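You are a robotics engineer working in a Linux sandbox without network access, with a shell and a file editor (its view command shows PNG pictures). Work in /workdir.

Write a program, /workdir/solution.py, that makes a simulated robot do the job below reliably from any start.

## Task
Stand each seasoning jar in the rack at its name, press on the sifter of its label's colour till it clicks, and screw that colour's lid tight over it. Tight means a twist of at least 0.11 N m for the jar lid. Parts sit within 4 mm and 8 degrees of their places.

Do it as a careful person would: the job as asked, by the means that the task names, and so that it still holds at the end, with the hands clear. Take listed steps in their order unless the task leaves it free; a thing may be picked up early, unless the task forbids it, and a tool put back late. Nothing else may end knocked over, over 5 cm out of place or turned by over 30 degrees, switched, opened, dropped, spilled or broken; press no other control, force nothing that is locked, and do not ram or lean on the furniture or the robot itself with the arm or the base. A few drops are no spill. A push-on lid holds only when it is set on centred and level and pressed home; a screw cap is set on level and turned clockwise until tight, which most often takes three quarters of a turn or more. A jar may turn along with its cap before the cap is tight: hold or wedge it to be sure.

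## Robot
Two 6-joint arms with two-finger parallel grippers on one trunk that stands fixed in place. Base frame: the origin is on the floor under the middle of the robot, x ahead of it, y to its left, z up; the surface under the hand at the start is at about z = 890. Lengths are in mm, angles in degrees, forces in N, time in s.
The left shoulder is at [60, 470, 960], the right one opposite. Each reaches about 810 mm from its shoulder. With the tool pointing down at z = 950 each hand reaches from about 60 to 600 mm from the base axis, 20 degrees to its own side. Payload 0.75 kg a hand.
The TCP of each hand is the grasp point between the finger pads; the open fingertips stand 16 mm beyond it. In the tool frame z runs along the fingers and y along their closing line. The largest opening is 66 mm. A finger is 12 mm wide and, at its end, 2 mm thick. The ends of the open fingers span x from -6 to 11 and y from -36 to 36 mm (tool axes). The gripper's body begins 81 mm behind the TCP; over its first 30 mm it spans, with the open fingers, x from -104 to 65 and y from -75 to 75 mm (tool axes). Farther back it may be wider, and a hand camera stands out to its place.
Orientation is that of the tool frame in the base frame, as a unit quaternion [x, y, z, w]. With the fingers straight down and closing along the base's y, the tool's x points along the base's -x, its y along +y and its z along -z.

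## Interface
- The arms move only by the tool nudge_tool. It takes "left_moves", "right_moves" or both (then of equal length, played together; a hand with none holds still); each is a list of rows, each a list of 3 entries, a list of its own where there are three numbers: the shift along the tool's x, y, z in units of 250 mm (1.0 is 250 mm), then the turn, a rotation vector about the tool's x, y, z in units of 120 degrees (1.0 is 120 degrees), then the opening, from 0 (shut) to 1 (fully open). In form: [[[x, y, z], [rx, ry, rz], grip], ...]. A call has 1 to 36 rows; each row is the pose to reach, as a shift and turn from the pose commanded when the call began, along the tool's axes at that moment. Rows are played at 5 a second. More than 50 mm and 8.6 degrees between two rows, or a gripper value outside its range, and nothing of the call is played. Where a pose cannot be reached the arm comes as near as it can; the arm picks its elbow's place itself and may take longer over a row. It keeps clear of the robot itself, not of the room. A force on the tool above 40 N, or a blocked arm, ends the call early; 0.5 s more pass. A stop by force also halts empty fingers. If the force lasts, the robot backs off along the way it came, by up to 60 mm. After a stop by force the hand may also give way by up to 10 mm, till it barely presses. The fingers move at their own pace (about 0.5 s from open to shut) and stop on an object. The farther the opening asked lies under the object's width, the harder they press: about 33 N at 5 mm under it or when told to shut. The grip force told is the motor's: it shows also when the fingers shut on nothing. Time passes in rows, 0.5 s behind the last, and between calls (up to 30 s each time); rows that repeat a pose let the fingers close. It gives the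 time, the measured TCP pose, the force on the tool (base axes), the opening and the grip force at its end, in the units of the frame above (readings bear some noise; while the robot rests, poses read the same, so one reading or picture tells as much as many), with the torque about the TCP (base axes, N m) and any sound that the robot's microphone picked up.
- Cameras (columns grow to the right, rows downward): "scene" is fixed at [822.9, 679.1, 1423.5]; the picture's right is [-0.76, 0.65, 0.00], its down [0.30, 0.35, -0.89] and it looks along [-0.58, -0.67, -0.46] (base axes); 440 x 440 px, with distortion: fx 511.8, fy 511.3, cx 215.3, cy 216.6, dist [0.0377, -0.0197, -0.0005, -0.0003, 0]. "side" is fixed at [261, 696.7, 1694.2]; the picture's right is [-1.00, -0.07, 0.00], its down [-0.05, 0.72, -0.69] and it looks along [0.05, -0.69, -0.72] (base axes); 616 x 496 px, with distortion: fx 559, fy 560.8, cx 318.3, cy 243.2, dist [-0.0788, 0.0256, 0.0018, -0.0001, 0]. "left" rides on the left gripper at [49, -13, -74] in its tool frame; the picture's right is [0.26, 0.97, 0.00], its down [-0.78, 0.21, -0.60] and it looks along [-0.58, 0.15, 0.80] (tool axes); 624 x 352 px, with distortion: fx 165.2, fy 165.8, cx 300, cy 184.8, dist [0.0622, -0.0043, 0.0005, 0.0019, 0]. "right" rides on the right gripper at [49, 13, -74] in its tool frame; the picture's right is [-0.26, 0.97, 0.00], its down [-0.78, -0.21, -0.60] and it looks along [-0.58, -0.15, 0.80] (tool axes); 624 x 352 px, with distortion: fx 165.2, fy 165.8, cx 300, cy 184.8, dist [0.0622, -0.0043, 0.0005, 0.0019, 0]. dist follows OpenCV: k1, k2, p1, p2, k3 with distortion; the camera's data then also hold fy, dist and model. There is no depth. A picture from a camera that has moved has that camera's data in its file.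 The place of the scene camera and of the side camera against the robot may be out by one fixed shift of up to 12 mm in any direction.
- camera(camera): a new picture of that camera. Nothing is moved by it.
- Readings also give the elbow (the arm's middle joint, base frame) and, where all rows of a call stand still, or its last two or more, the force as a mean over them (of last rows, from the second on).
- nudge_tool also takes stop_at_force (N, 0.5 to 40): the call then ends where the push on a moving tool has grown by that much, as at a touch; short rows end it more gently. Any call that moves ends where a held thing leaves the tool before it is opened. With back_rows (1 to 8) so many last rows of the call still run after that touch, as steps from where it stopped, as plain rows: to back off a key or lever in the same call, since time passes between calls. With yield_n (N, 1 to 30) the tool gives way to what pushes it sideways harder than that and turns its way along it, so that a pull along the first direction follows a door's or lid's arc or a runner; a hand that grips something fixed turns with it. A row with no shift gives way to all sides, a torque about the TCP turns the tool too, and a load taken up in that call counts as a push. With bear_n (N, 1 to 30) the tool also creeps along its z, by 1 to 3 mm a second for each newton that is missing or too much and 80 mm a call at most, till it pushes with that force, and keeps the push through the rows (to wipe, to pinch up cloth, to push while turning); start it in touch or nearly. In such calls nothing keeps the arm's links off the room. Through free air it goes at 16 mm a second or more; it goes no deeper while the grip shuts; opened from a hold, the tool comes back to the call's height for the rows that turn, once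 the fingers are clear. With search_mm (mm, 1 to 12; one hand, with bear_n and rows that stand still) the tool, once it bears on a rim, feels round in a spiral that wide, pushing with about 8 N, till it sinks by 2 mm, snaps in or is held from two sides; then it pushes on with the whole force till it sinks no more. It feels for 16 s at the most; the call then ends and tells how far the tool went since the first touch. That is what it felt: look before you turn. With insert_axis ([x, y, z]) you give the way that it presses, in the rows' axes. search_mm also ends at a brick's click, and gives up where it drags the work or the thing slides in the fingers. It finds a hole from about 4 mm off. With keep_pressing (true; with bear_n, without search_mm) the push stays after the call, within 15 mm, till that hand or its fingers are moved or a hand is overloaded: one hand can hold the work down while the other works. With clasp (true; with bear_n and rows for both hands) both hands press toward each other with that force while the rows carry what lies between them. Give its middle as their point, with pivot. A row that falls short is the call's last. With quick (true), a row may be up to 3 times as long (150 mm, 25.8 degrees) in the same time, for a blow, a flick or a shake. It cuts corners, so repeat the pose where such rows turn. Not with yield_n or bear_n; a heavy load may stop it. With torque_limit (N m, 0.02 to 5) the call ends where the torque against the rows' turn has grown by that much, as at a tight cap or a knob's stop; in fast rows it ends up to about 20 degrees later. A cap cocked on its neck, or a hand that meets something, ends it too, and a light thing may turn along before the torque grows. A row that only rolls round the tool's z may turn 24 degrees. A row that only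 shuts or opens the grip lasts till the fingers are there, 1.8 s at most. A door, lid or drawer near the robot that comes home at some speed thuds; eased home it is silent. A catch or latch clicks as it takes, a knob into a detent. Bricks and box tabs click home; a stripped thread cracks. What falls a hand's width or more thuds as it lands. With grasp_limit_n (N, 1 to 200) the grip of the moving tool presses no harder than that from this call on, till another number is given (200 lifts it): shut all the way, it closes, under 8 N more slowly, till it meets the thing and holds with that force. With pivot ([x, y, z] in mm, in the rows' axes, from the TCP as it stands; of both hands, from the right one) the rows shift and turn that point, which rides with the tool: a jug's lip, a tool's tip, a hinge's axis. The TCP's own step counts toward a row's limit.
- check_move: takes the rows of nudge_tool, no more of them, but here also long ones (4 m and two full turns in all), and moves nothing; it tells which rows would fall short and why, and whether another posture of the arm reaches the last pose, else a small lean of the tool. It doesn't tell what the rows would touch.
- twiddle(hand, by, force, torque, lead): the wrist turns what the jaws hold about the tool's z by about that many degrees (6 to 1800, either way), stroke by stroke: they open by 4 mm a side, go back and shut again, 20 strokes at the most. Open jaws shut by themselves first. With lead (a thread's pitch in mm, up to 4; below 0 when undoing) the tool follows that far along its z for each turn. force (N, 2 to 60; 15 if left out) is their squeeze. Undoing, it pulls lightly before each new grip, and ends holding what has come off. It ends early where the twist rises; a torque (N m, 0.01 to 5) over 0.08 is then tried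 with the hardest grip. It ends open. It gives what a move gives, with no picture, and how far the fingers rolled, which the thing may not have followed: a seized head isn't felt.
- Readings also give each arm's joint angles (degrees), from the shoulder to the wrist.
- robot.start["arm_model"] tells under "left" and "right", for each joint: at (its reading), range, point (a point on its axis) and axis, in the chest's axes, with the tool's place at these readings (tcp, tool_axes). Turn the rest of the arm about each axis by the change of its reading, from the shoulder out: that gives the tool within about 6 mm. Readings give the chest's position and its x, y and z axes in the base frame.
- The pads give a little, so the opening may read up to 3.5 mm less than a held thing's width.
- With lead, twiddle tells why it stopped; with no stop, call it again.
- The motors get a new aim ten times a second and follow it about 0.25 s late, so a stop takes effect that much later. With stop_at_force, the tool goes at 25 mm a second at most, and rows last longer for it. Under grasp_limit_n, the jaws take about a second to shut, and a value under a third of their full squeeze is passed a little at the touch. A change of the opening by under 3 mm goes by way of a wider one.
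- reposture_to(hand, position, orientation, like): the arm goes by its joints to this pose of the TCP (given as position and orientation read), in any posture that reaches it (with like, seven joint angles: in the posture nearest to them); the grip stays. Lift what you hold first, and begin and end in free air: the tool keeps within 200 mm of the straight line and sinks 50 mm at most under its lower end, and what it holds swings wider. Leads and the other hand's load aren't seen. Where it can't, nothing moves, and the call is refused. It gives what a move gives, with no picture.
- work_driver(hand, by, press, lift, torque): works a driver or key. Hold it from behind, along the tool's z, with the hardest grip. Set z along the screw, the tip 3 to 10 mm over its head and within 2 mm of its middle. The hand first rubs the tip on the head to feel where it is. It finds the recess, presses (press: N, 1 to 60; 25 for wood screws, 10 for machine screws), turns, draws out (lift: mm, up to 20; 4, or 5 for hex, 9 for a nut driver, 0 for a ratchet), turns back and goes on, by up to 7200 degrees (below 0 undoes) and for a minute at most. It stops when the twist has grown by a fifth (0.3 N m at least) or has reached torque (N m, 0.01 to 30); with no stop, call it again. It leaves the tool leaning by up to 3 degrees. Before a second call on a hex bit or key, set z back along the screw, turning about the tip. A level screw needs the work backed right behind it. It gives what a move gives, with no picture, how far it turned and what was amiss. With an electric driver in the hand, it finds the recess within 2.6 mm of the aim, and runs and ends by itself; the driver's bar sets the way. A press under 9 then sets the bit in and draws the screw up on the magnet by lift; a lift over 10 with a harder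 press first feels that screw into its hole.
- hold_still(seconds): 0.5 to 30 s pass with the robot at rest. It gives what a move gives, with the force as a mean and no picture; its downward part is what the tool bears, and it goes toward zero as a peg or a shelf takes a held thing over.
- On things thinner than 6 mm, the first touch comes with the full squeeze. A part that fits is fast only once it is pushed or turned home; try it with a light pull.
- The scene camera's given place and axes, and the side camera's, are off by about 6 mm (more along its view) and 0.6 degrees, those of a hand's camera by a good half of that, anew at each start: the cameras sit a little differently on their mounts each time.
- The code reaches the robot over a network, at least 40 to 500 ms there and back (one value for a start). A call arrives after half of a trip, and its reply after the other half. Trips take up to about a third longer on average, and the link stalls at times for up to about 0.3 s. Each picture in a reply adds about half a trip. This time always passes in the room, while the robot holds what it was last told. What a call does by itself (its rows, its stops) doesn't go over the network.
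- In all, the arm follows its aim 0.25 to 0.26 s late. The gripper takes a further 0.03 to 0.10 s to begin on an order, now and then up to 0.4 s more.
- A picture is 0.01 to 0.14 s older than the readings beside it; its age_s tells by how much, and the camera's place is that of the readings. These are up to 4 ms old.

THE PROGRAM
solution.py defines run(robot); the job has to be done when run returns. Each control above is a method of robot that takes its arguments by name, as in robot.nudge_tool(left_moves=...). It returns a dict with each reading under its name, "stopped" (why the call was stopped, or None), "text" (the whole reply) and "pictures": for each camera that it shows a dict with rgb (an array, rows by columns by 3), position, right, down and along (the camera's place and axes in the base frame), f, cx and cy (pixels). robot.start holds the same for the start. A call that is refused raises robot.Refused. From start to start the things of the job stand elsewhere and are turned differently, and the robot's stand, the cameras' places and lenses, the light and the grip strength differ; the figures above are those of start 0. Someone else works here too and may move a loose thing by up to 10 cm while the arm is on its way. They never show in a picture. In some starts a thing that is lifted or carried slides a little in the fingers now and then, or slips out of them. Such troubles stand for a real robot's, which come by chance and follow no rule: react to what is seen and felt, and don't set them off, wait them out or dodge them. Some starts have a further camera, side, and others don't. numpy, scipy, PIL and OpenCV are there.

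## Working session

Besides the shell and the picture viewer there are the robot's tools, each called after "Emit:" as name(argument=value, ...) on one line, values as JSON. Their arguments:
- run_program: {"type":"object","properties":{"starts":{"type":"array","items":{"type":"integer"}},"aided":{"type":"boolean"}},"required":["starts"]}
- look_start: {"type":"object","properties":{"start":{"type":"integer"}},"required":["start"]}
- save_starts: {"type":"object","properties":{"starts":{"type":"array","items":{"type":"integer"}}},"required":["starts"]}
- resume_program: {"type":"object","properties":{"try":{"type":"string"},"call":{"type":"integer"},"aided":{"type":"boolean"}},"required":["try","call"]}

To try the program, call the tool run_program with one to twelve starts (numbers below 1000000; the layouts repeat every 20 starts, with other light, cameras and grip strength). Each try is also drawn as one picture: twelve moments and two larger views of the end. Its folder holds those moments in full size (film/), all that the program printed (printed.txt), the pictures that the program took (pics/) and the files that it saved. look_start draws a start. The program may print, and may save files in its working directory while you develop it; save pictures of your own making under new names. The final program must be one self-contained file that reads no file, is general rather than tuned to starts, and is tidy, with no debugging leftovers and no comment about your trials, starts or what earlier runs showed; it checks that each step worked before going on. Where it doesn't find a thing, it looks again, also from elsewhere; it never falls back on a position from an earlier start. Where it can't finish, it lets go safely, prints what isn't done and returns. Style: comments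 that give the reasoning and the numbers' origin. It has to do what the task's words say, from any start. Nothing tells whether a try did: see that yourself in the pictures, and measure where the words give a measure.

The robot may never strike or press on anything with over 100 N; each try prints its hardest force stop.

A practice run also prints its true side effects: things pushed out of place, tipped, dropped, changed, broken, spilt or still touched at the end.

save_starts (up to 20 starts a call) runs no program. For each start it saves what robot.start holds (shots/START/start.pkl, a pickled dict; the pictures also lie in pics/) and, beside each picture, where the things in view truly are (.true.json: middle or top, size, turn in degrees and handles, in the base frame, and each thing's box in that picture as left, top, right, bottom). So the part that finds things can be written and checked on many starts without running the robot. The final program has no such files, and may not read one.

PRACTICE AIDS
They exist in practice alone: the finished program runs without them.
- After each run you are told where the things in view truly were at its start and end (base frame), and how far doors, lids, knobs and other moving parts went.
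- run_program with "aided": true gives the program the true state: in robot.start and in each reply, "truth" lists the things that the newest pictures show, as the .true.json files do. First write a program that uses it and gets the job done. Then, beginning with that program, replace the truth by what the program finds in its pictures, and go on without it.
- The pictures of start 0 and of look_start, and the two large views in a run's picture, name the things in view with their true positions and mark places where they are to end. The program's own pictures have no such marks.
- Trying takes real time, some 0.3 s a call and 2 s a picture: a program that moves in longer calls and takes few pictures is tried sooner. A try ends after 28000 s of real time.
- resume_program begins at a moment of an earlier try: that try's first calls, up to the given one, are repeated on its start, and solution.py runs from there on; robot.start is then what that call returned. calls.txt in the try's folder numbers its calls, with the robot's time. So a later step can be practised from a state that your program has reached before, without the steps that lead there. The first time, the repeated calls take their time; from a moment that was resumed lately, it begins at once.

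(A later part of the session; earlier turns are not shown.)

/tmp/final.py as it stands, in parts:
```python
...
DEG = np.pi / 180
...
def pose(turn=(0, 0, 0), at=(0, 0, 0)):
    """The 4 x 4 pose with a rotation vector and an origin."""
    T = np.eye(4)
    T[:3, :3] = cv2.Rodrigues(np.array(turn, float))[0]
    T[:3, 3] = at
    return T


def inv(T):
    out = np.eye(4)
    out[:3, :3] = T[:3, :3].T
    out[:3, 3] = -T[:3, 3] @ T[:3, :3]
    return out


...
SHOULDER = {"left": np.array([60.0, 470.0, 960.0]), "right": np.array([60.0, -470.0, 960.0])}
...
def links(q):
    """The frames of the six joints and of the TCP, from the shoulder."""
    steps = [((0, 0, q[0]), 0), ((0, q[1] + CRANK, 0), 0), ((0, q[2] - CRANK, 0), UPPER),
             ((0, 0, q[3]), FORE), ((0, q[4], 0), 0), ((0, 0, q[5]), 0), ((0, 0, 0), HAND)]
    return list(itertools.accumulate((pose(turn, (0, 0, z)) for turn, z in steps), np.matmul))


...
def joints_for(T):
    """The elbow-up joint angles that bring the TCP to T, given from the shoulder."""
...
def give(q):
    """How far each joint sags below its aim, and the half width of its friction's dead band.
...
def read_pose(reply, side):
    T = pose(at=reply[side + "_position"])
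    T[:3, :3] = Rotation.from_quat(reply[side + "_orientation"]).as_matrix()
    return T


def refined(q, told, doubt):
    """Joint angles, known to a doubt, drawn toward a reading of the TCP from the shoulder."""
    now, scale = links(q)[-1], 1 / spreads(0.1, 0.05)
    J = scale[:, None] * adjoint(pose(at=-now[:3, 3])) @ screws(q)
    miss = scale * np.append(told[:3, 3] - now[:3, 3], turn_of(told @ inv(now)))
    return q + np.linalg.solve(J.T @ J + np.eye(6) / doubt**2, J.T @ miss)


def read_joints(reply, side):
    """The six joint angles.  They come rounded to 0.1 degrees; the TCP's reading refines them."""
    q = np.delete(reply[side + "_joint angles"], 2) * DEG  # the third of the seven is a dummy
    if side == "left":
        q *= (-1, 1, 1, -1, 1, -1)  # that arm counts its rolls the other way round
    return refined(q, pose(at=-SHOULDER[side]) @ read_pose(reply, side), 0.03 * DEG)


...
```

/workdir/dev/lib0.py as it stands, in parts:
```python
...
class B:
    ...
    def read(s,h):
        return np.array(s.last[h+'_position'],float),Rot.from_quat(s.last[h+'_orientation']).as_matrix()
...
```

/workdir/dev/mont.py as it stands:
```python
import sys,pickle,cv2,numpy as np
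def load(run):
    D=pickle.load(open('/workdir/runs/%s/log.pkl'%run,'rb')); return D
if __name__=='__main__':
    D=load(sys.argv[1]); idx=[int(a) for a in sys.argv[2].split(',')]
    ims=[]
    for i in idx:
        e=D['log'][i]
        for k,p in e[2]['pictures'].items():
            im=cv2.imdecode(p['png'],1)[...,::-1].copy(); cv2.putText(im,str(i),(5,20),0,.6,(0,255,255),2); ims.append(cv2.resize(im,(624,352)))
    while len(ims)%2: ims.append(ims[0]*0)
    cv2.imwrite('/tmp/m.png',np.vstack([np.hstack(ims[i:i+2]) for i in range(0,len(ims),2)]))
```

View /tmp/m.png

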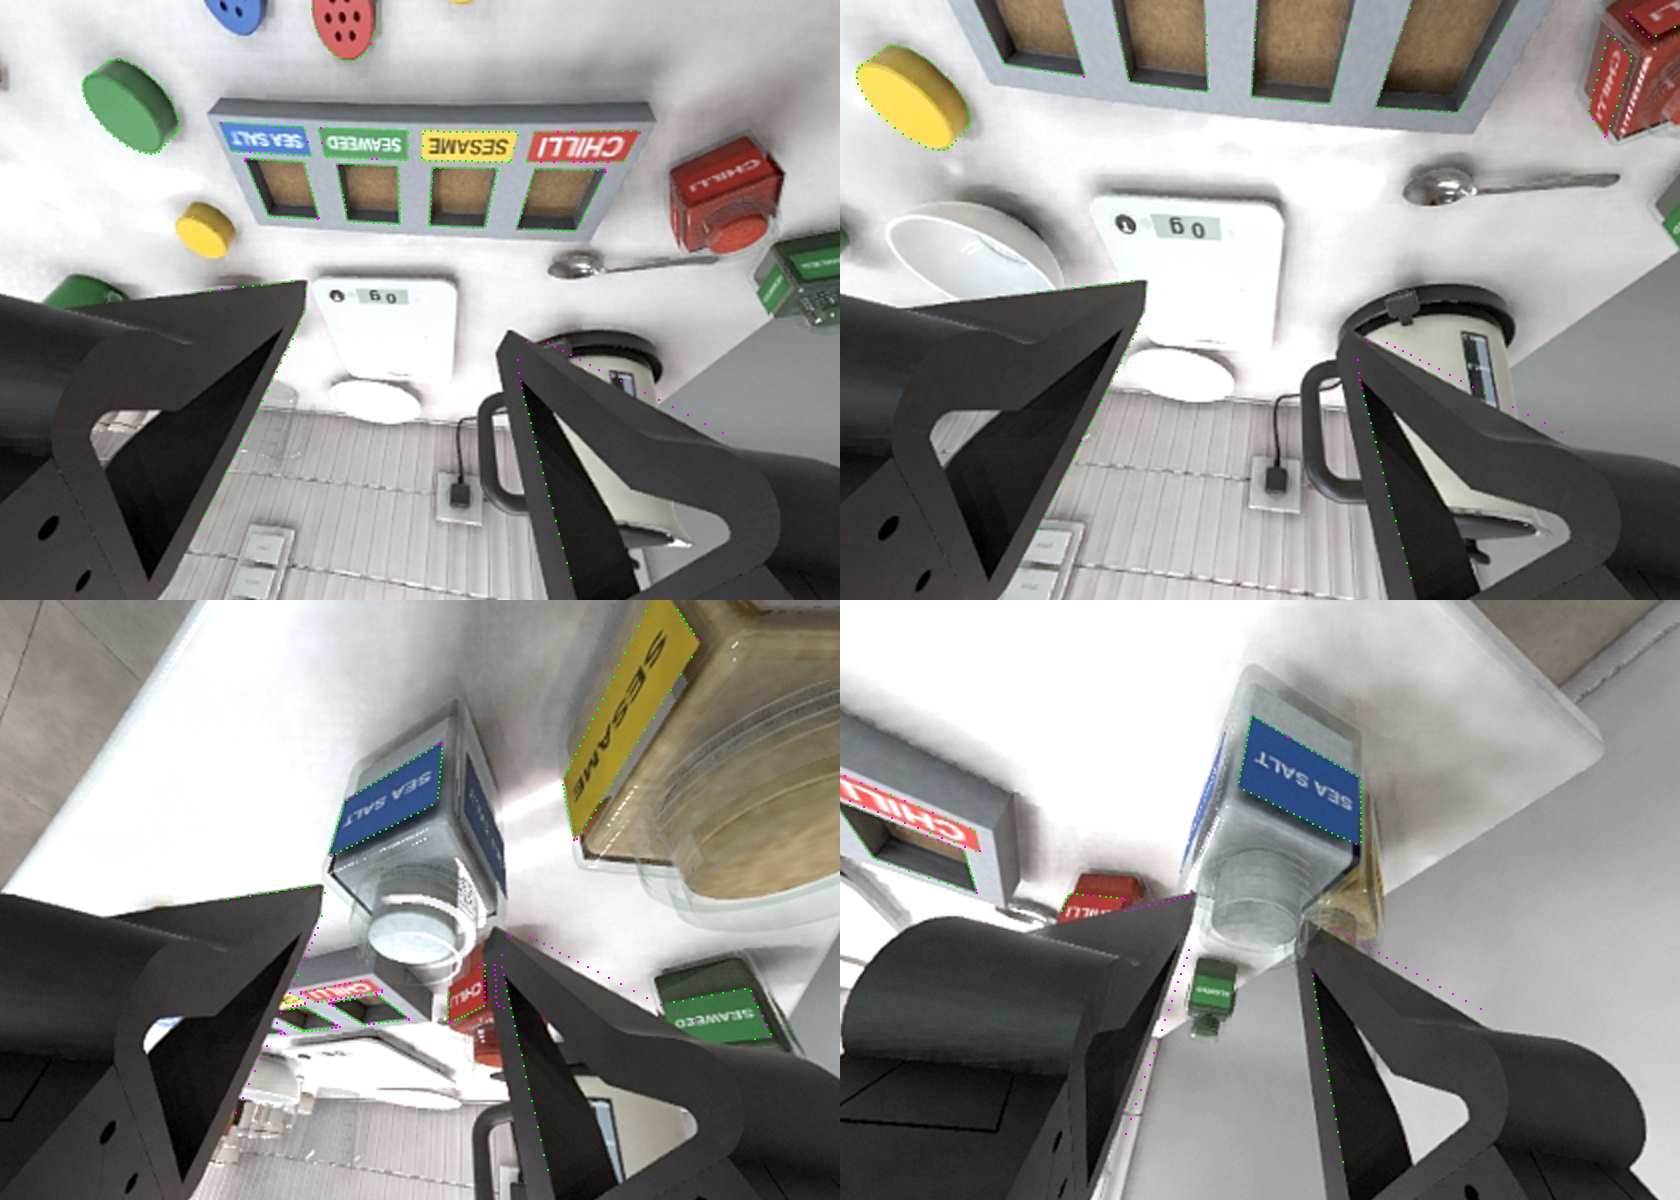

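```bash
cd /workdir; cat dev/replay.py; awk '$1>=345 && $1<=486' runs/013_start126/trace.txt | grep -v settle | cut -c1-200 | tail -62; python3 dev/mont.py 013_start126 183,185,209,309,484,492
```

```text
exec(open('/workdir/dev/core.py').read())
class End(Exception): pass
class Replay:
    class Refused(Exception): pass
    def __init__(s,run):
        D=pickle.load(open('/workdir/runs/%s/log.pkl'%run,'rb')); s.start=D['start']; s.old=D['log']; s.n=0; s.last_truth=s.start.get('truth'); s.log=[]
    def __getattr__(s,name):
        def call(**kw):
            if s.n>=len(s.old): raise End()
            e=s.old[s.n]
            if e[0]!=name: print('diverged at',s.n,e[0],name); raise End()
            s.n+=1; s.log.append(e)
            c=dict(e[2]); c['pictures']={k:dict(p,rgb=cv2.imdecode(p['png'],1)) for k,p in c.get('pictures',{}).items()}
            s.last_truth=c.get('truth',s.last_truth); return c
        return call
LAY=pickle.load(open('/workdir/dev/lay.pkl','rb'))
359 look l sR5/3 bS9/4 yS7/4 bJ8/10
359    at (318.6 244.3 890.0 y49.4 t0.0) e-t [-3.4  2.3  0. ] z929.0 y139.0 t0 pinch [ 0.2  2.9 69.3]
361 shut 35.8 24.2
363 look l sR5/2 yS8/4 bJ8/10 | (318.7 244.8 905.0 y49.3 t0.5) e-t [-3.1  2.5 -2. ] z946.0 y139.0 t0
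363 -- line_up left   seasoning rack
365 look l rJ2/3 bJ8/10 yJ8/7 gJ6/10 | (440.2 123.3 936.6 y88.9 t0.6) e-t [-0.5  3.  -2.4] z978.0 y178.0 t0
369 look l rJ5/4 bJ8/10 yJ8/7 gJ6/9 | (438.3 121.2 922.3 y88.3 t0.4) e-t [-0.9  3.2 -2.7] z964.0 y178.0 t1
376 look l rJ3/4 bJ8/10 yJ8/7 gJ6/9 | (439.2 120.3 923.8 y87.9 t0.9) e-t [-0.4  3.6 -2.3] z965.0 y178.0 t2
377 dip 13.8 (439.9 119.1 914.4 y88.0 t0.2) e-t [-0.2  2.1 -1.6] z955.0 y178.0 t1 F [0.7, 0.2, 1.9]
378 look l rJ3/4 bJ8/10 yJ9/7 gJ6/9 | (438.8 120.0 915.1 y87.4 t0.8) e-t [-1.7  3.2 -0.9] z955.0 y178.0 t1
378 -- line_up left   seasoning rack
380 look l rJ5/4 bJ7/10 yJ8/7 gJ6/9 | (437.7 122.4 936.3 y88.8 t0.7) e-t [-0.7  3.  -1.7] z977.0 y178.0 t1
385 look l rJ3/4 bJ8/10 yJ8/7 gJ6/9 | (438.8 121.3 924.7 y88.5 t1.1) e-t [-0.8  3.7 -1.3] z965.0 y178.0 t2
386 dip 14.7 (439.7 121.3 913.7 y88.7 t0.3) e-t [-0.5  3.2 -1.3] z954.0 y178.0 t1 F [-3.2, 4.7, 1.3]
387 look l rJ4/4 bJ8/10 yJ8/7 gJ6/9 | (438.3 121.1 911.1 y88.0 t0.5) e-t [-0.8  3.4 -0.9] z951.0 y178.0 t1
389 look l rJ1/2 bJ7/10 yJ8/7 gJ7/8 | (437.5 122.5 899.6 y88.6 t0.7) e-t [-1.9  4.2 -1.4] z940.0 y178.0 t2
389 -- release left seasoning rack  
393 look l rJ4/4 bJ8/10 yJ7/7 gJ6/10
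393    placed [108.8   9.3  10. ] (437.7 121.8 900.0 y88.5 t0.1) e-t [-2.3  3.9 -0. ] z939.0 y178.0 t0
393 ===== press_sifter red time 486.8
393 plan right lean 25 turn -110 spot None
393 -- pick right red sifter 
396 look r gS10/10 bS10/10 rJ7/6 rS10/10 yS10/7 bJ9/8 yJ10/1
396    at (285.4 -12.4 890.0 y0.0 t0.0) e-t [-0.6  2.6 -0.5] z896.0 y57.0 t0 pinch [-2.8 -0.3 52.2]
398 look r gS9/10 bS10/10 rS9/10 yS10/7 bJ8/8 gJ5/2
398    at (285.4 -12.3 890.0 y0.0 t0.0) e-t [-0.6  2.7 -0.5] z896.0 y57.0 t0 pinch [-1.6 -2.2  6.8]
400 shut 34.9 25.2
402 look r gS10/10 bS10/10 rJ9/2 rS9/7 yS10/1 bJ9/7 | (287.5 -12.8 906.8 y-0.1 t0.9) e-t [-0.6  3.1 -0.7] z913.0 y56.0 t0
402 -- line_up right   red jar
404 look r sR4/1 bS10/10 rJ8/10 rS8/7 yS10/10 yJ7/9 gJ4/3 yL10/1 | (431.7 -94.5 998.4 y-21.5 t1.1) e-t [ 0.6  4.5 -0.1] z1004.0 y35.0 t1
406 look r sR3/1 bS10/10 rJ8/10 rS7/7 yS10/8 yJ7/7 gJ1/2 yL9/3 | (431.8 -93.7 983.3 y-22.0 t0.4) e-t [ 0.8  4.3 -0.2] z989.0 y34.0 t1
407 dip 9.3 (432.7 -92.7 971.2 y-22.1 t0.6) e-t [ 0.7  5.3 -0.3] z977.0 y34.0 t2 F [-0.1, 0.2, 2.9]
408 * snap None gap 34.9
409 -- release right red jar  
413 look r sR4/1 bS10/10 rJ8/10 rS9/5 yS10/10 yJ6/9 gJ2/2 yL10/2
413    placed [-0.2 -0.2 70.4] (431.9 -93.7 970.3 y88.3 t0.1) e-t [-0.1  4.3 -0.2] z976.0 y34.0 t0
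413 ===== press_sifter yellow time 519.1
413 plan left lean 30 turn -90 spot None
413 -- pick left yellow sifter 
416 look l bS10/5 rS1/3 yS9/10 bJ6/3 gJ5/8
416    at (314.1 157.7 890.0 y-0.0 t0.0) e-t [-2.9  3.7 -0.5] z896.0 y-75.0 t0 pinch [-2.3  0.2 53.7]
418 look l bS8/5 rS9/3 yS8/10 bJ8/5 yJ7/7 gJ5/8
418    at (314.6 157.3 890.0 y-0.0 t0.0) e-t [-2.4  3.3 -0.5] z896.0 y-75.0 t0 pinch [-1.7  0.5  8. ]
420 shut 35.1 24.7
422 look l yS9/7 bJ8/2 yJ6/4 gJ5/8 | (315.3 157.9 911.0 y-0.3 t0.8) e-t [-1.8  3.  -0.5] z917.0 y-75.0 t0
422 -- line_up left   yellow jar
424 look l gS7/2 rJ7/5 gL10/5 yS9/7 yJ8/10 yL10/5 rL10/10 | (431.4 -21.9 997.1 y-1.7 t0.1) e-t [-0.6  3.1  0.6] z1002.0 y-76.0 t1
428 look l gS7/3 rJ6/5 gL10/5 yS7/7 yJ7/10 yL10/4 rL10/6 bL9/2 | (434.7 -21.7 981.5 y-1.9 t0.9) e-t [-0.4  3.3 -0. ] z987.0 y-76.0 t1
435 look l gS6/3 rJ8/7 gL9/4 yS6/7 yJ6/10 yL10/4 rL10/7 bL10/2 | (434.2 -21.6 980.7 y-1.1 t0.6) e-t [0.2 3.4 0.2] z986.0 y-76.0 t1
437 look l gS8/3 rJ7/7 gL9/4 yS6/7 yJ7/10 yL10/4 rL10/6 bL10/2 | (434.7 -21.2 980.6 y-1.1 t0.8) e-t [-0.3  2.8  0.1] z986.0 y-76.0 t1
440 look l gS7/2 rJ7/7 gL10/4 yS7/7 yJ7/10 yL10/4 rL10/7 bL10/2 | (434.6 -21.7 980.8 y-0.7 t0.7) e-t [ 0.5  3.3 -0.7] z987.0 y-75.0 t1
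441 dip 6.8 (435.8 -23.2 977.7 y-0.7 t0.7) e-t [0.8 1.9 0.2] z983.0 y-75.0 t1 F [-6.1, 8.3, -0.5]
446 -- line_up left   yellow jar
448 look l gS8/1 rJ5/6 gL9/5 yS8/7 yJ7/10 yL10/5 rL10/10 | (435.7 -25.9 998.2 y-0.9 t13.3) e-t [-0.2  4.  -0.4] z1004.0 y-79.0 t14
456 look l sR5/1 gS8/6 rJ2/2 gL10/6 yS9/3 yJ6/10 gJ6/3 | (435.6 -23.0 972.0 y-0.6 t2.0) e-t [ 0.4  3.1 -0.5] z978.0 y-77.0 t3
463 look l sR6/1 gS7/6 rJ6/5 gL9/10 yS9/7 yJ2/10 gJ5/4 yL10/1 rL10/2 | (432.3 -21.5 989.0 y-1.1 t3.2) e-t [ 0.1  2.8 -0.5] z995.0 y-78.0 t3
465 * snap None gap 34.9
470 look l sR5/1 gS8/6 rJ4/5 gL9/10 yS7/7 gJ8/4 rL10/1 | (434.6 -21.3 982.2 y-1.3 t3.0) e-t [ 0.4  2.9 -0.3] z988.0 y-79.0 t3
477 look l sR5/1 gS7/8 rJ3/2 gL9/10 yS8/7 | (435.1 -19.0 981.8 y-3.9 t3.4) e-t [ 1.   2.4 -0.7] z988.0 y-82.0 t4
478 dip 7.8 (436.7 -21.2 970.3 y-3.8 t3.2) e-t [ 1.6  2.1 -1.2] z977.0 y-82.0 t3 F [-7.0, 8.0, -2.9]
483 -- line_up left   yellow jar
485 look l sR5/2 gS9/10 gL9/10 yS9/7 bJ8/3 yJ0/6 gJ8/10 | (416.5 -1.0 993.9 y-1.6 t6.1) e-t [-0.9  3.4  0.4] z999.0 y-82.0 t9
```

View /tmp/m.png

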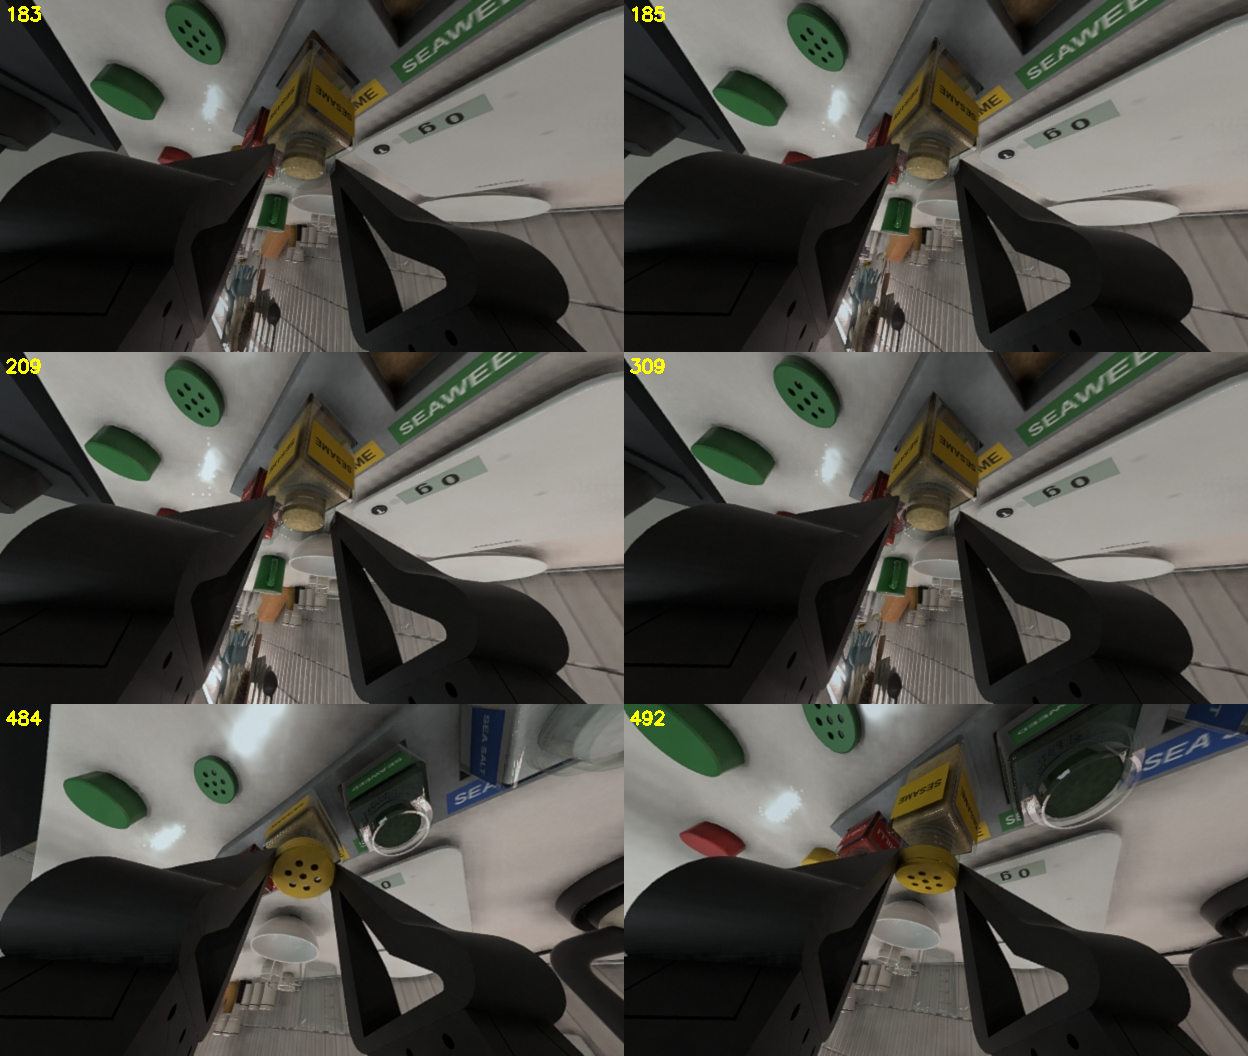

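```bash
cd /workdir; cat dev/core.py | head -30; cat > dev/aims.py <<'E'
import sys; argv=sys.argv[1:]
exec(open('/workdir/dev/core.py').read())
def chain(run):
    D=pickle.load(open('/workdir/runs/%s/log.pkl'%run,'rb')); out=[]
    cmd={}; 
    for s in SHOULDER:
        q=read_joints(D['start'],s); cmd[s]=links(q+give(q)[0])[-1]
    last={s:read_joints(D['start'],s) for s in SHOULDER}
    for n,(name,kw,r) in enumerate(D['log']):
        if name!='nudge_tool': continue
        s='left' if 'left_moves' in kw else 'right'; row=kw[s+'_moves'][-1]
        before=joints_for(cmd[s])
        cmd[s]=cmd[s]@pose(np.array(row[1])*120*DEG,np.array(row[0])*250)
        q=read_joints(r,s); a=joints_for(cmd[s])
        out.append(dict(n=n+1,side=s,aim=a,daim=a-before,q=q,dq=q-last[s],stopped=r['stopped'],rows=len(kw[s+'_moves']),F=r[s+'_ft_force'],time=r['time'],gap=r[s+'_finger_gap'],heard=r.get('heard')))
        last[s]=q
        if r['stopped']: cmd[s]=links(q+give(q)[0])[-1]
    return out
if __name__=='__main__':
    for e in chain(argv[0]):
        if int(argv[1])<=e['n']<=int(argv[2]):
            sag,band=give(e['q'])
            print(e['n'],e['side'][0],e['rows'],'daim',(e['daim']/DEG).round(2),'dq',(e['dq']/DEG).round(2),'pull',((e['aim']-e['q']-sag)/DEG).round(2),'band',(band[1:3]/DEG).round(2))
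E
python3 dev/aims.py 013_start126 163 260
```

```text
import glob,pickle,time,sys
for f in sorted(glob.glob('/workdir/src/[a-w]_*.py')): exec(compile(open(f).read(),f,'exec'))
np.set_printoptions(precision=2,suppress=True,linewidth=200)
NAMES={'chil':'red','sesa':'yellow','seaw':'green','sea ':'blue'}
def world(truth):
    T=[]; n={'jar lid':0,'jar sifter':0}
    for t in truth:
        if t['name']=='seasoning rack': T.append(Rack(list(HUES),standing(t['centre'],t['yaw']*DEG)))
        elif t['name'] in n:
            T.append((Lid if 'lid' in t['name'] else Sifter)(list(HUES)[n[t['name']]],standing(t['centre']))); n[t['name']]+=1
        elif t['name'].endswith(' jar'): T.append(Jar(NAMES[t['name'][:4]],standing(t['centre'],t['yaw']*DEG)))
    return T
def tcp(r,h):
    T=pose(at=r[h+'_position']); T[:3,:3]=Rotation.from_quat(r[h+'_orientation']).as_matrix(); return T
def draw(view,raw,things,screens,k=2):
    im=cv2.resize(np.ascontiguousarray(raw[...,::-1]),None,fx=k,fy=k,interpolation=cv2.INTER_CUBIC); im=(255*(im/255.)**.8).astype(np.uint8)
    for t in things:
        s=Sight(view,t,screens)
        if not s.share: continue
        d,ok=s.offsets(np.zeros(6))
        for uv,o,e in zip(view.project(s.points),ok,d):
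            x,y=np.round((uv+.5)*k-.5).astype(int); im[y:y+2,x:x+2]=(0,255,0) if o and abs(e)<1 else (255,0,255)
    return im
164 l 3 daim [-0.34 -2.17  5.83 -0.53 -5.02  0.94] dq [-0.14 -1.97  5.36 -0.59 -4.52  0.62] pull [-0.29 -1.2   1.03 -0.35 -0.89  0.5 ] band [0.72 0.56]
165 l 2 daim [ 0.13  0.44 -0.34 -0.49  0.1   0.56] dq [-0.01 -0.02  0.03 -0.51 -0.08  0.8 ] pull [-0.15 -0.75  0.66 -0.33 -0.71  0.26] band [0.72 0.56]
167 l 2 daim [ 0.04  0.    0.17  0.11 -0.51 -0.49] dq [-0.01 -0.06  0.08  0.18 -0.68 -0.12] pull [-0.1  -0.69  0.76 -0.4  -0.53 -0.1 ] band [0.72 0.56]
168 l 2 daim [ 0.02  0.13 -0.17  0.08  0.68 -0.27] dq [-0.02 -0.    0.22 -0.2   0.29 -0.02] pull [-0.07 -0.56  0.36 -0.12 -0.15 -0.35] band [0.72 0.56]
169 l 2 daim [-0.    0.05  0.06  0.17  0.16  0.17] dq [ 0.02 -0.01 -0.    0.13  0.49  0.04] pull [-0.1  -0.5   0.42 -0.08 -0.48 -0.22] band [0.72 0.56]
170 l 2 daim [ 0.01  0.01  0.02 -0.1  -0.33 -0.26] dq [-0.01 -0.    0.22  0.11 -0.78 -0.11] pull [-0.08 -0.48  0.22 -0.28 -0.02 -0.37] band [0.72 0.56]
171 l 2 daim [ 0.    0.01  0.14 -0.25  0.22  0.17] dq [-0.01 -0.04  0.05 -0.05  0.57 -0.03] pull [-0.07 -0.44  0.32 -0.48 -0.37 -0.17] band [0.72 0.56]
172 l 2 daim [-0.   -0.02  0.08  0.1  -0.39 -0.36] dq [ 0.01  0.01  0.21 -0.18 -0.68 -0.09] pull [-0.08 -0.47  0.19 -0.21 -0.08 -0.44] band [0.72 0.56]
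174 l 2 daim [-0.01 -0.16  0.43  0.01 -0.63  0.2 ] dq [ 0.01 -0.03  0.04 -0.07  0.    0.01] pull [-0.1  -0.6   0.58 -0.13 -0.72 -0.25] band [0.72 0.56]
175 l 3 daim [ 0.01  0.08 -0.07 -0.1   0.1   1.03] dq [-0.01 -0.06  0.35 -0.03 -0.53  0.59] pull [-0.07 -0.46  0.16 -0.2  -0.09  0.2 ] band [0.72 0.56]
176 l 3 daim [ 0.   -1.07  0.18  0.2   0.3  -0.76] dq [-0.01 -0.38  0.01  0.31  0.71 -0.49] pull [-0.06 -1.15  0.32 -0.3  -0.5  -0.08] band [0.72 0.56]
177 l 2 daim [-0.01  0.41  0.07 -0.28 -0.42  0.52] dq [-0.   -0.04 -0.01 -0.1  -0.68  0.01] pull [-0.07 -0.7   0.41 -0.49 -0.24  0.43] band [0.72 0.56]
178 l 2 daim [-0.    0.14  0.02  0.1   0.33 -0.17] dq [-0.    0.01  0.11  0.01  0.68  0.08] pull [-0.07 -0.57  0.32 -0.39 -0.58  0.18] band [0.72 0.56]
179 l 2 daim [-0.    0.06  0.07  0.04 -0.52 -0.02] dq [ 0.02 -0.02  0.01 -0.03 -0.47  0.  ] pull [-0.1  -0.49  0.39 -0.33 -0.62  0.16] band [0.72 0.56]
181 l 2 daim [ 0.01 -0.14  0.31 -0.2  -0.44  0.05] dq [ 0.   -0.03  0.13 -0.   -0.6  -0.01] pull [-0.09 -0.61  0.58 -0.52 -0.46  0.21] band [0.72 0.56]
182 l 2 daim [ 0.01  0.09 -0.08  0.1   0.6  -0.04] dq [-0.01 -0.02  0.18 -0.18  0.3   0.02] pull [-0.07 -0.5   0.32 -0.25 -0.15  0.15] band [0.72 0.56]
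183 l 3 daim [-0.    0.02  0.08 -0.07 -0.1   0.92] dq [ 0.   -0.01  0.02  0.1   0.01  0.49] pull [-0.08 -0.46  0.37 -0.42 -0.26  0.58] band [0.72 0.56]
185 l 4 daim [-0.01  1.65  0.28  0.08  0.04 -0.07] dq [-0.01  0.55  0.1  -0.12  0.02  0.51] pull [-0.08  0.64  0.55 -0.22 -0.24 -0.  ] band [0.72 0.56]
187 l 3 daim [-0.38  0.05 -5.69  1.07  4.8  -1.86] dq [-0.28 -0.03 -4.5   1.33  4.88 -1.8 ] pull [-0.18  0.72 -0.64 -0.48 -0.31 -0.06] band [0.72 0.56]
189 l 4 daim [-0.27  1.1   1.74  0.77 -1.39 -0.37] dq [-0.18  1.06  0.86  0.4  -1.63 -0.01] pull [-0.28  0.78  0.24 -0.11 -0.08 -0.42] band [0.72 0.56]
190 l 2 daim [ 0.12 -0.44 -0.22  0.13  0.29 -0.38] dq [ 0.    0.    0.02  0.1   0.33 -0.51] pull [-0.16  0.34  0.   -0.08 -0.12 -0.29] band [0.72 0.56]
192 l 3 daim [ 0.04 -0.34  0.21 -0.02 -0.73 -0.34] dq [-0.01  0.02 -0.02  0.01 -0.23 -0.17] pull [-0.11 -0.02  0.24 -0.11 -0.62 -0.45] band [0.72 0.56]
193 l 3 daim [ 0.02  0.04 -0.21 -0.08  0.55  1.04] dq [-0.01 -0.01  0.02  0.    0.23  0.09] pull [-0.08  0.03  0.   -0.19 -0.3   0.49] band [0.72 0.56]
195 l 3 daim [-0.   -0.14  0.21  0.03 -0.76 -0.12] dq [ 0.01 -0.03  0.   -0.   -0.39  0.1 ] pull [-0.08 -0.08  0.21 -0.15 -0.66  0.27] band [0.72 0.56]
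196 l 3 daim [ 0.    0.07 -0.2  -0.05  0.72  0.57] dq [ 0.02  0.02 -0.04 -0.1   0.36  0.31] pull [-0.1  -0.03  0.05 -0.1  -0.3   0.52] band [0.72 0.56]
197 l 3 daim [ 0.01  0.04 -0.11  0.16 -0.1  -0.91] dq [-0.01 -0.03  0.03  0.37 -0.17 -0.35] pull [-0.07  0.04 -0.08 -0.31 -0.23 -0.03] band [0.72 0.56]
198 l 2 daim [-0.    0.   -0.02 -0.28  0.21  0.17] dq [-0.02  0.04 -0.07 -0.1   0.51  0.01] pull [-0.05  0.   -0.04 -0.5  -0.52  0.12] band [0.72 0.56]
199 l 2 daim [-0.02  0.02 -0.05  0.1  -0.26  0.07] dq [ 0.01 -0.02 -0.01  0.   -0.49  0.  ] pull [-0.08  0.05 -0.07 -0.4  -0.29  0.19] band [0.72 0.56]
200 l 2 daim [ 0.   -0.01 -0.03  0.04  0.33 -0.46] dq [-0.02  0.04 -0.12 -0.11  0.56 -0.  ] pull [-0.06  0.01  0.02 -0.26 -0.52 -0.26] band [0.72 0.56]
202 l 2 daim [-0.01 -0.14  0.2   0.02 -0.6  -0.1 ] dq [-0.01 -0.01 -0.18  0.22 -0.57 -0.28] pull [-0.07 -0.13  0.4  -0.46 -0.56 -0.08] band [0.72 0.56]
203 l 3 daim [-0.01  0.1  -0.31 -0.16  0.92  0.68] dq [ 0.01 -0.05 -0.02 -0.31  0.79  0.32] pull [-0.09  0.02  0.11 -0.31 -0.44  0.28] band [0.72 0.56]
204 l 2 daim [ 0.01  0.01 -0.13  0.29 -0.29 -0.16] dq [ 0.    0.04 -0.57  0.01  0.33 -0.02] pull [-0.08 -0.01  0.54 -0.03 -1.05  0.14] band [0.72 0.56]
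205 l 3 daim [ 0.    1.23 -0.41  0.17  0.14 -0.08] dq [-0.    0.46  0.    0.29 -0.72 -0.02] pull [-0.08  0.76  0.13 -0.15 -0.19  0.07] band [0.72 0.56]
206 l 2 daim [ 0.   -0.42 -0.11 -0.31  0.69 -0.04] dq [-0.01 -0.02  0.02 -0.08  0.44  0.01] pull [-0.07  0.36 -0.01 -0.39  0.06  0.03] band [0.72 0.56]
207 l 2 daim [-0.   -0.18 -0.04  0.1   0.24 -0.01] dq [ 0.    0.   -0.   -0.01  0.18 -0.  ] pull [-0.08  0.19 -0.05 -0.28  0.11  0.02] band [0.72 0.56]
209 l 4 daim [-0.01  1.61  0.22  0.12 -0.03  0.02] dq [ 0.    0.7  -0.16 -0.1   0.44  0.01] pull [-0.1   1.1   0.33 -0.06 -0.36  0.02] band [0.73 0.56]
211 l 3 daim [ 0.6  -2.73 -1.72 -1.21  1.62  0.47] dq [ 0.49 -0.77 -1.78 -1.1   1.56  0.4 ] pull [ 0.01 -0.87  0.39 -0.17 -0.3   0.09] band [0.72 0.56]
213 l 3 daim [-0.52 -0.84  3.83  0.28 -3.61  0.58] dq [-0.2  -0.8   3.89  0.09 -3.82  0.59] pull [-0.31 -0.92  0.34  0.02 -0.09  0.08] band [0.72 0.56]
215 l 3 daim [ 0.12  0.28 -0.   -0.03 -0.57 -0.8 ] dq [-0.   -0.05 -0.01  0.42 -0.13 -0.47] pull [-0.18 -0.6   0.35 -0.43 -0.53 -0.25] band [0.72 0.56]
216 l 3 daim [ 0.05  0.24 -0.26 -0.37  0.51  0.83] dq [-0.01 -0.02 -0.01 -0.51  0.4   0.08] pull [-0.11 -0.34  0.09 -0.29 -0.43  0.5 ] band [0.72 0.56]
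217 l 2 daim [ 0.01  0.08 -0.11  0.35 -0.31  0.19] dq [-0.    0.01 -0.05  0.11 -0.05  0.22] pull [-0.1  -0.26  0.04 -0.04 -0.69  0.47] band [0.72 0.56]
218 l 2 daim [ 0.01  0.04 -0.07 -0.1  -0.1   0.26] dq [ 0.   -0.02 -0.06  0.18 -0.15  0.28] pull [-0.09 -0.2   0.02 -0.32 -0.64  0.46] band [0.72 0.56]
219 l 3 daim [ 0.   -0.   -0.06  0.07  0.36 -1.23] dq [ 0.   -0.   -0.07  0.12  0.21 -0.41] pull [-0.1  -0.2   0.03 -0.36 -0.49 -0.36] band [0.72 0.56]
220 l 2 daim [ 0.   -0.   -0.07 -0.21 -0.02  0.17] dq [-0.01  0.01 -0.13  0.    0.1  -0.2 ] pull [-0.08 -0.21  0.09 -0.58 -0.61  0.01] band [0.72 0.56]
222 l 2 daim [-0.01 -0.17  0.19 -0.15 -0.46 -0.01] dq [ 0.01 -0.   -0.34 -0.29  0.05  0.01] pull [-0.1  -0.38  0.62 -0.43 -1.12 -0.  ] band [0.72 0.56]
223 l 3 daim [-0.    1.19 -0.41  0.33  0.62 -0.06] dq [-0.01  0.3  -0.03  0.18 -0.22  0.02] pull [-0.09  0.51  0.24 -0.29 -0.28 -0.07] band [0.72 0.56]
224 l 2 daim [-0.   -0.42 -0.13 -0.07  0.49 -0.01] dq [ 0.01 -0.01  0.01 -0.01  0.51 -0.02] pull [-0.1   0.11  0.1  -0.36 -0.3  -0.05] band [0.72 0.56]
226 l 3 daim [-0.01 -0.33  0.23 -0.22 -0.74  0.02] dq [-0.05  0.02 -0.03 -0.38 -0.44  0.02] pull [-0.06 -0.24  0.36 -0.2  -0.59 -0.05] band [0.72 0.56]
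227 l 3 daim [-0.02  0.04 -0.2   0.46  0.74 -0.02] dq [ 0.02 -0.02 -0.01  0.28  0.62 -0.  ] pull [-0.1  -0.19  0.16 -0.02 -0.47 -0.07] band [0.72 0.56]
228 l 2 daim [ 0.    0.   -0.09  0.13 -0.31 -0.01] dq [-0.02 -0.   -0.15  0.09 -0.37 -0.03] pull [-0.07 -0.18  0.23  0.02 -0.4  -0.05] band [0.72 0.56]
229 l 2 daim [-0.01  0.   -0.12 -0.1   0.49  0.67] dq [ 0.01 -0.01 -0.04  0.3   0.38  0.12] pull [-0.09 -0.17  0.14 -0.38 -0.3   0.51] band [0.72 0.56]
230 l 2 daim [ 0.   -0.01 -0.07 -0.24 -0.1  -0.17] dq [-0.01  0.01 -0.08 -0.5   0.32  0.2 ] pull [-0.08 -0.19  0.15 -0.12 -0.71  0.15] band [0.72 0.56]
231 l 2 daim [-0.01  0.   -0.08  0.35 -0.21 -0.42] dq [ 0.   -0.02 -0.01  0.72 -0.71 -0.28] pull [-0.09 -0.17  0.08 -0.49 -0.21  0.01] band [0.72 0.56]
233 l 4 daim [-0.02  1.98  0.12  0.18  0.    0.13] dq [ 0.02  0.77  0.42 -0.12 -0.61 -0.01] pull [-0.14  1.05 -0.21 -0.19  0.41  0.16] band [0.72 0.56]
235 l 3 daim [ 0.11 -1.68 -3.83 -0.45  3.45 -0.12] dq [-0.05  0.07 -4.43 -0.2   4.51 -0.28] pull [ 0.02 -0.7   0.38 -0.44 -0.65  0.32] band [0.72 0.56]
237 l 4 daim [-0.21 -1.12  4.67  0.15 -3.83  0.42] dq [-0.01 -0.5   4.    0.21 -3.71  0.09] pull [-0.17 -1.33  1.06 -0.51 -0.77  0.64] band [0.72 0.56]
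238 l 2 daim [ 0.05  0.44 -0.34 -0.13  0.56 -0.17] dq [-0.   -0.1   0.43 -0.49  0.24  0.19] pull [-0.12 -0.79  0.29 -0.14 -0.45  0.28] band [0.72 0.56]
239 l 3 daim [ 0.02 -0.84  0.15  0.31 -0.67  0.05] dq [ 0.   -0.13 -0.02  0.5  -0.3   0.01] pull [-0.1  -1.5   0.45 -0.33 -0.82  0.32] band [0.72 0.56]
240 l 2 daim [ 0.01  0.44  0.02 -0.32  0.11  0.03] dq [-0.02 -0.08  0.01 -0.04 -0.39 -0.01] pull [-0.08 -0.98  0.47 -0.61 -0.32  0.36] band [0.72 0.56]
241 l 3 daim [-0.01  0.13  0.01  0.1   0.33 -0.71] dq [ 0.02 -0.02 -0.03 -0.17  0.57  0.03] pull [-0.1  -0.83  0.51 -0.35 -0.56 -0.38] band [0.72 0.56]
242 l 2 daim [ 0.01  0.04 -0.01 -0.06 -0.27  0.17] dq [-0.    0.   -0.11 -0.01  0.19 -0.01] pull [-0.09 -0.8   0.61 -0.4  -1.02 -0.21] band [0.72 0.56]
243 l 2 daim [ 0.    0.02 -0.07 -0.03 -0.28  0.06] dq [-0.01 -0.01 -0.01  0.2  -0.62 -0.31] pull [-0.08 -0.77  0.56 -0.63 -0.68  0.17] band [0.72 0.56]
245 l 2 daim [-0.02 -0.17  0.23 -0.21 -0.04  0.55] dq [-0.   -0.05  0.02 -0.72 -0.08  0.31] pull [-0.09 -0.89  0.76 -0.12 -0.63  0.41] band [0.72 0.56]
246 l 2 daim [ 0.    0.07 -0.16  0.53  0.47 -0.18] dq [-0.   -0.01  0.01  0.71  0.09  0.29] pull [-0.09 -0.8   0.6  -0.3  -0.25 -0.05] band [0.72 0.56]
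247 l 2 daim [-0.    0.02 -0.06 -0.31  0.38 -0.36] dq [-0.03 -0.02  0.02 -0.14  0.32 -0.43] pull [-0.06 -0.76  0.52 -0.48 -0.19  0.02] band [0.72 0.56]
249 l 3 daim [-0.03 -0.16  0.25  0.08 -0.71  0.72] dq [-0.   -0.02 -0.01  0.03  0.12  0.14] pull [-0.09 -0.9   0.77 -0.42 -1.02  0.6 ] band [0.72 0.56]
251 l 2 daim [-0.01 -0.06  0.07 -0.1  -0.44 -0.13] dq [ 0.01 -0.02 -0.   -0.26 -1.03  0.39] pull [-0.11 -0.94  0.85 -0.25 -0.43  0.07] band [0.72 0.56]
252 l 3 daim [ 0.01  0.1  -0.2   0.31  0.97 -0.43] dq [-0.02 -0.04  0.18  0.29  0.4   0.01] pull [-0.07 -0.79  0.46 -0.23  0.13 -0.37] band [0.72 0.56]
253 l 2 daim [-0.01  0.02  0.02 -0.05  0.38 -0.5 ] dq [ 0.01 -0.04  0.04  0.09  0.63 -0.53] pull [-0.09 -0.74  0.45 -0.37 -0.12 -0.34] band [0.72 0.56]
254 l 2 daim [ 0.   -0.02  0.03 -0.24 -0.35  0.15] dq [-0.02 -0.    0.17 -0.29 -0.33 -0.07] pull [-0.07 -0.75  0.31 -0.31 -0.14 -0.11] band [0.72 0.56]
255 l 2 daim [-0.01 -0.01  0.11  0.34 -0.17  0.5 ] dq [ 0.01 -0.02  0.04  0.3   0.4   0.02] pull [-0.09 -0.75  0.39 -0.27 -0.71  0.37] band [0.72 0.56]
256 l 2 daim [ 0.   -0.01  0.07 -0.35 -0.55  0.2 ] dq [-0.01 -0.01 -0.03 -0.3  -0.62  0.29] pull [-0.09 -0.75  0.49 -0.32 -0.64  0.27] band [0.72 0.56]
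258 l 4 daim [-0.02  1.81  0.2   0.08  0.08 -0.07] dq [ 0.    0.29  0.31  0.11 -0.37 -0.  ] pull [-0.11  0.78  0.38 -0.35 -0.19  0.2 ] band [0.72 0.56]
260 l 21 daim [ 10.61 -35.79  55.13  30.89 -14.48 -64.3 ] dq [ 10.26 -36.19  54.89  30.11 -14.22 -63.49] pull [ 0.24  0.69  0.54  0.44 -0.45 -0.61] band [0.5  0.52]
```

```bash
cd /workdir; cat > dev/creep.py <<'E'
import sys; argv=sys.argv[1:]
exec(open('/workdir/dev/core.py').read())
def campose(p):
    T=pose(at=p['position']); T[:3,:3]=Rotation.from_matrix(np.array([p['right'],p['down'],p['along']]).T).as_matrix(); return T
for run in argv:
    D=pickle.load(open('/workdir/runs/%s/log.pkl'%run,'rb')); L=D['log']
    mount={s:inv(read_pose(D['start'],s))@campose(D['start']['pictures'][s]) for s in SHOULDER}
    R={s:[] for s in SHOULDER}; lat=[]
    for n in range(1,len(L)):
        if L[n][0]=='camera' and L[n-1][0]=='nudge_tool':
            s=L[n][1]['camera']
            if s+'_moves' not in L[n-1][1]: continue
            q=read_joints(L[n-1][2],s); told=pose(at=-SHOULDER[s])@campose(L[n][2]['pictures'][s])@inv(mount[s])
            q2=refined(q,told,0.5*DEG); R[s].append(np.r_[(q2-q)/DEG,np.linalg.norm(links(q2)[-1][:3,3]-links(q)[-1][:3,3]),len(L[n-1][1][s+'_moves'])])
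        if L[n][0]=='nudge_tool' and L[n-1][0]=='nudge_tool':
            rows=len(L[n][1].get('left_moves',L[n][1].get('right_moves')))
            if rows<=3: lat.append(L[n][2]['time']-L[n-1][2]['time']-0.2*rows-0.5)
    for s in R:
        A=np.array(R[s]); print(run,s,len(A),'rms',np.sqrt((A[:,:7]**2).mean(0)),'max',np.abs(A[:,:7]).max(0),'lat %.2f'%np.median(lat))
print(L[183][2].keys()); print(L[183][2]['text'][:600])
E
python3 dev/creep.py 013_start120 013_start121 013_start122 013_start123 013_start125 013_start126
for r in 120 121 123 125 126; do echo $r; grep settle runs/013_start$r/trace.txt | awk '{n++; if($3>1)b++; if($3>1.6)c++} END{print n,b,c}'; done
```

```text
013_start120 left 84 rms [0.08 0.17 0.2  0.1  0.12 0.11 1.06] max [0.17 0.36 0.51 0.22 0.24 0.38 1.74] lat 0.20
013_start120 right 76 rms [0.05 0.06 0.13 0.05 0.1  0.09 0.64] max [0.19 0.17 0.34 0.22 0.27 0.14 1.39] lat 0.20
013_start121 left 75 rms [0.02 0.25 0.45 0.08 0.24 0.06 0.95] max [0.07 0.44 0.83 0.18 0.44 0.16 1.63] lat 0.20
013_start121 right 70 rms [0.03 0.07 0.12 0.07 0.1  0.06 0.35] max [0.08 0.16 0.29 0.16 0.22 0.15 0.69] lat 0.20
013_start122 left 162 rms [0.09 0.18 0.32 0.16 0.23 0.17 0.86] max [0.19 0.48 0.81 0.46 0.54 0.48 2.04] lat 0.10
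013_start122 right 24 rms [0.06 0.04 0.06 0.09 0.04 0.04 0.31] max [0.12 0.11 0.18 0.17 0.08 0.08 0.56] lat 0.10
013_start123 left 70 rms [0.04 0.36 0.64 0.06 0.37 0.1  1.24] max [0.11 0.6  1.13 0.25 0.66 0.32 2.13] lat 0.10
013_start123 right 90 rms [0.03 0.05 0.12 0.06 0.07 0.06 0.64] max [0.09 0.11 0.31 0.21 0.18 0.25 1.52] lat 0.10
013_start125 left 112 rms [0.09 0.08 0.13 0.1  0.17 0.12 1.08] max [0.2  0.46 0.59 0.32 0.45 0.26 3.06] lat 0.30
013_start125 right 60 rms [0.03 0.04 0.08 0.07 0.05 0.05 0.64] max [0.06 0.15 0.22 0.16 0.12 0.16 1.03] lat 0.30
013_start126 left 266 rms [0.07 0.33 0.63 0.14 0.2  0.09 1.71] max [0.2  0.81 1.57 0.39 0.58 0.44 3.56] lat 0.20
013_start126 right 42 rms [0.04 0.2  0.34 0.08 0.26 0.09 0.53] max [0.09 0.52 0.93 0.22 0.55 0.22 1.12] lat 0.20
dict_keys(['stopped', 'text', 'taken', 'truth', 'pictures'])
taken
120
85 5 2
121
74 9 5
123
89 8 3
125
99 4 2
126
172 44 35
```

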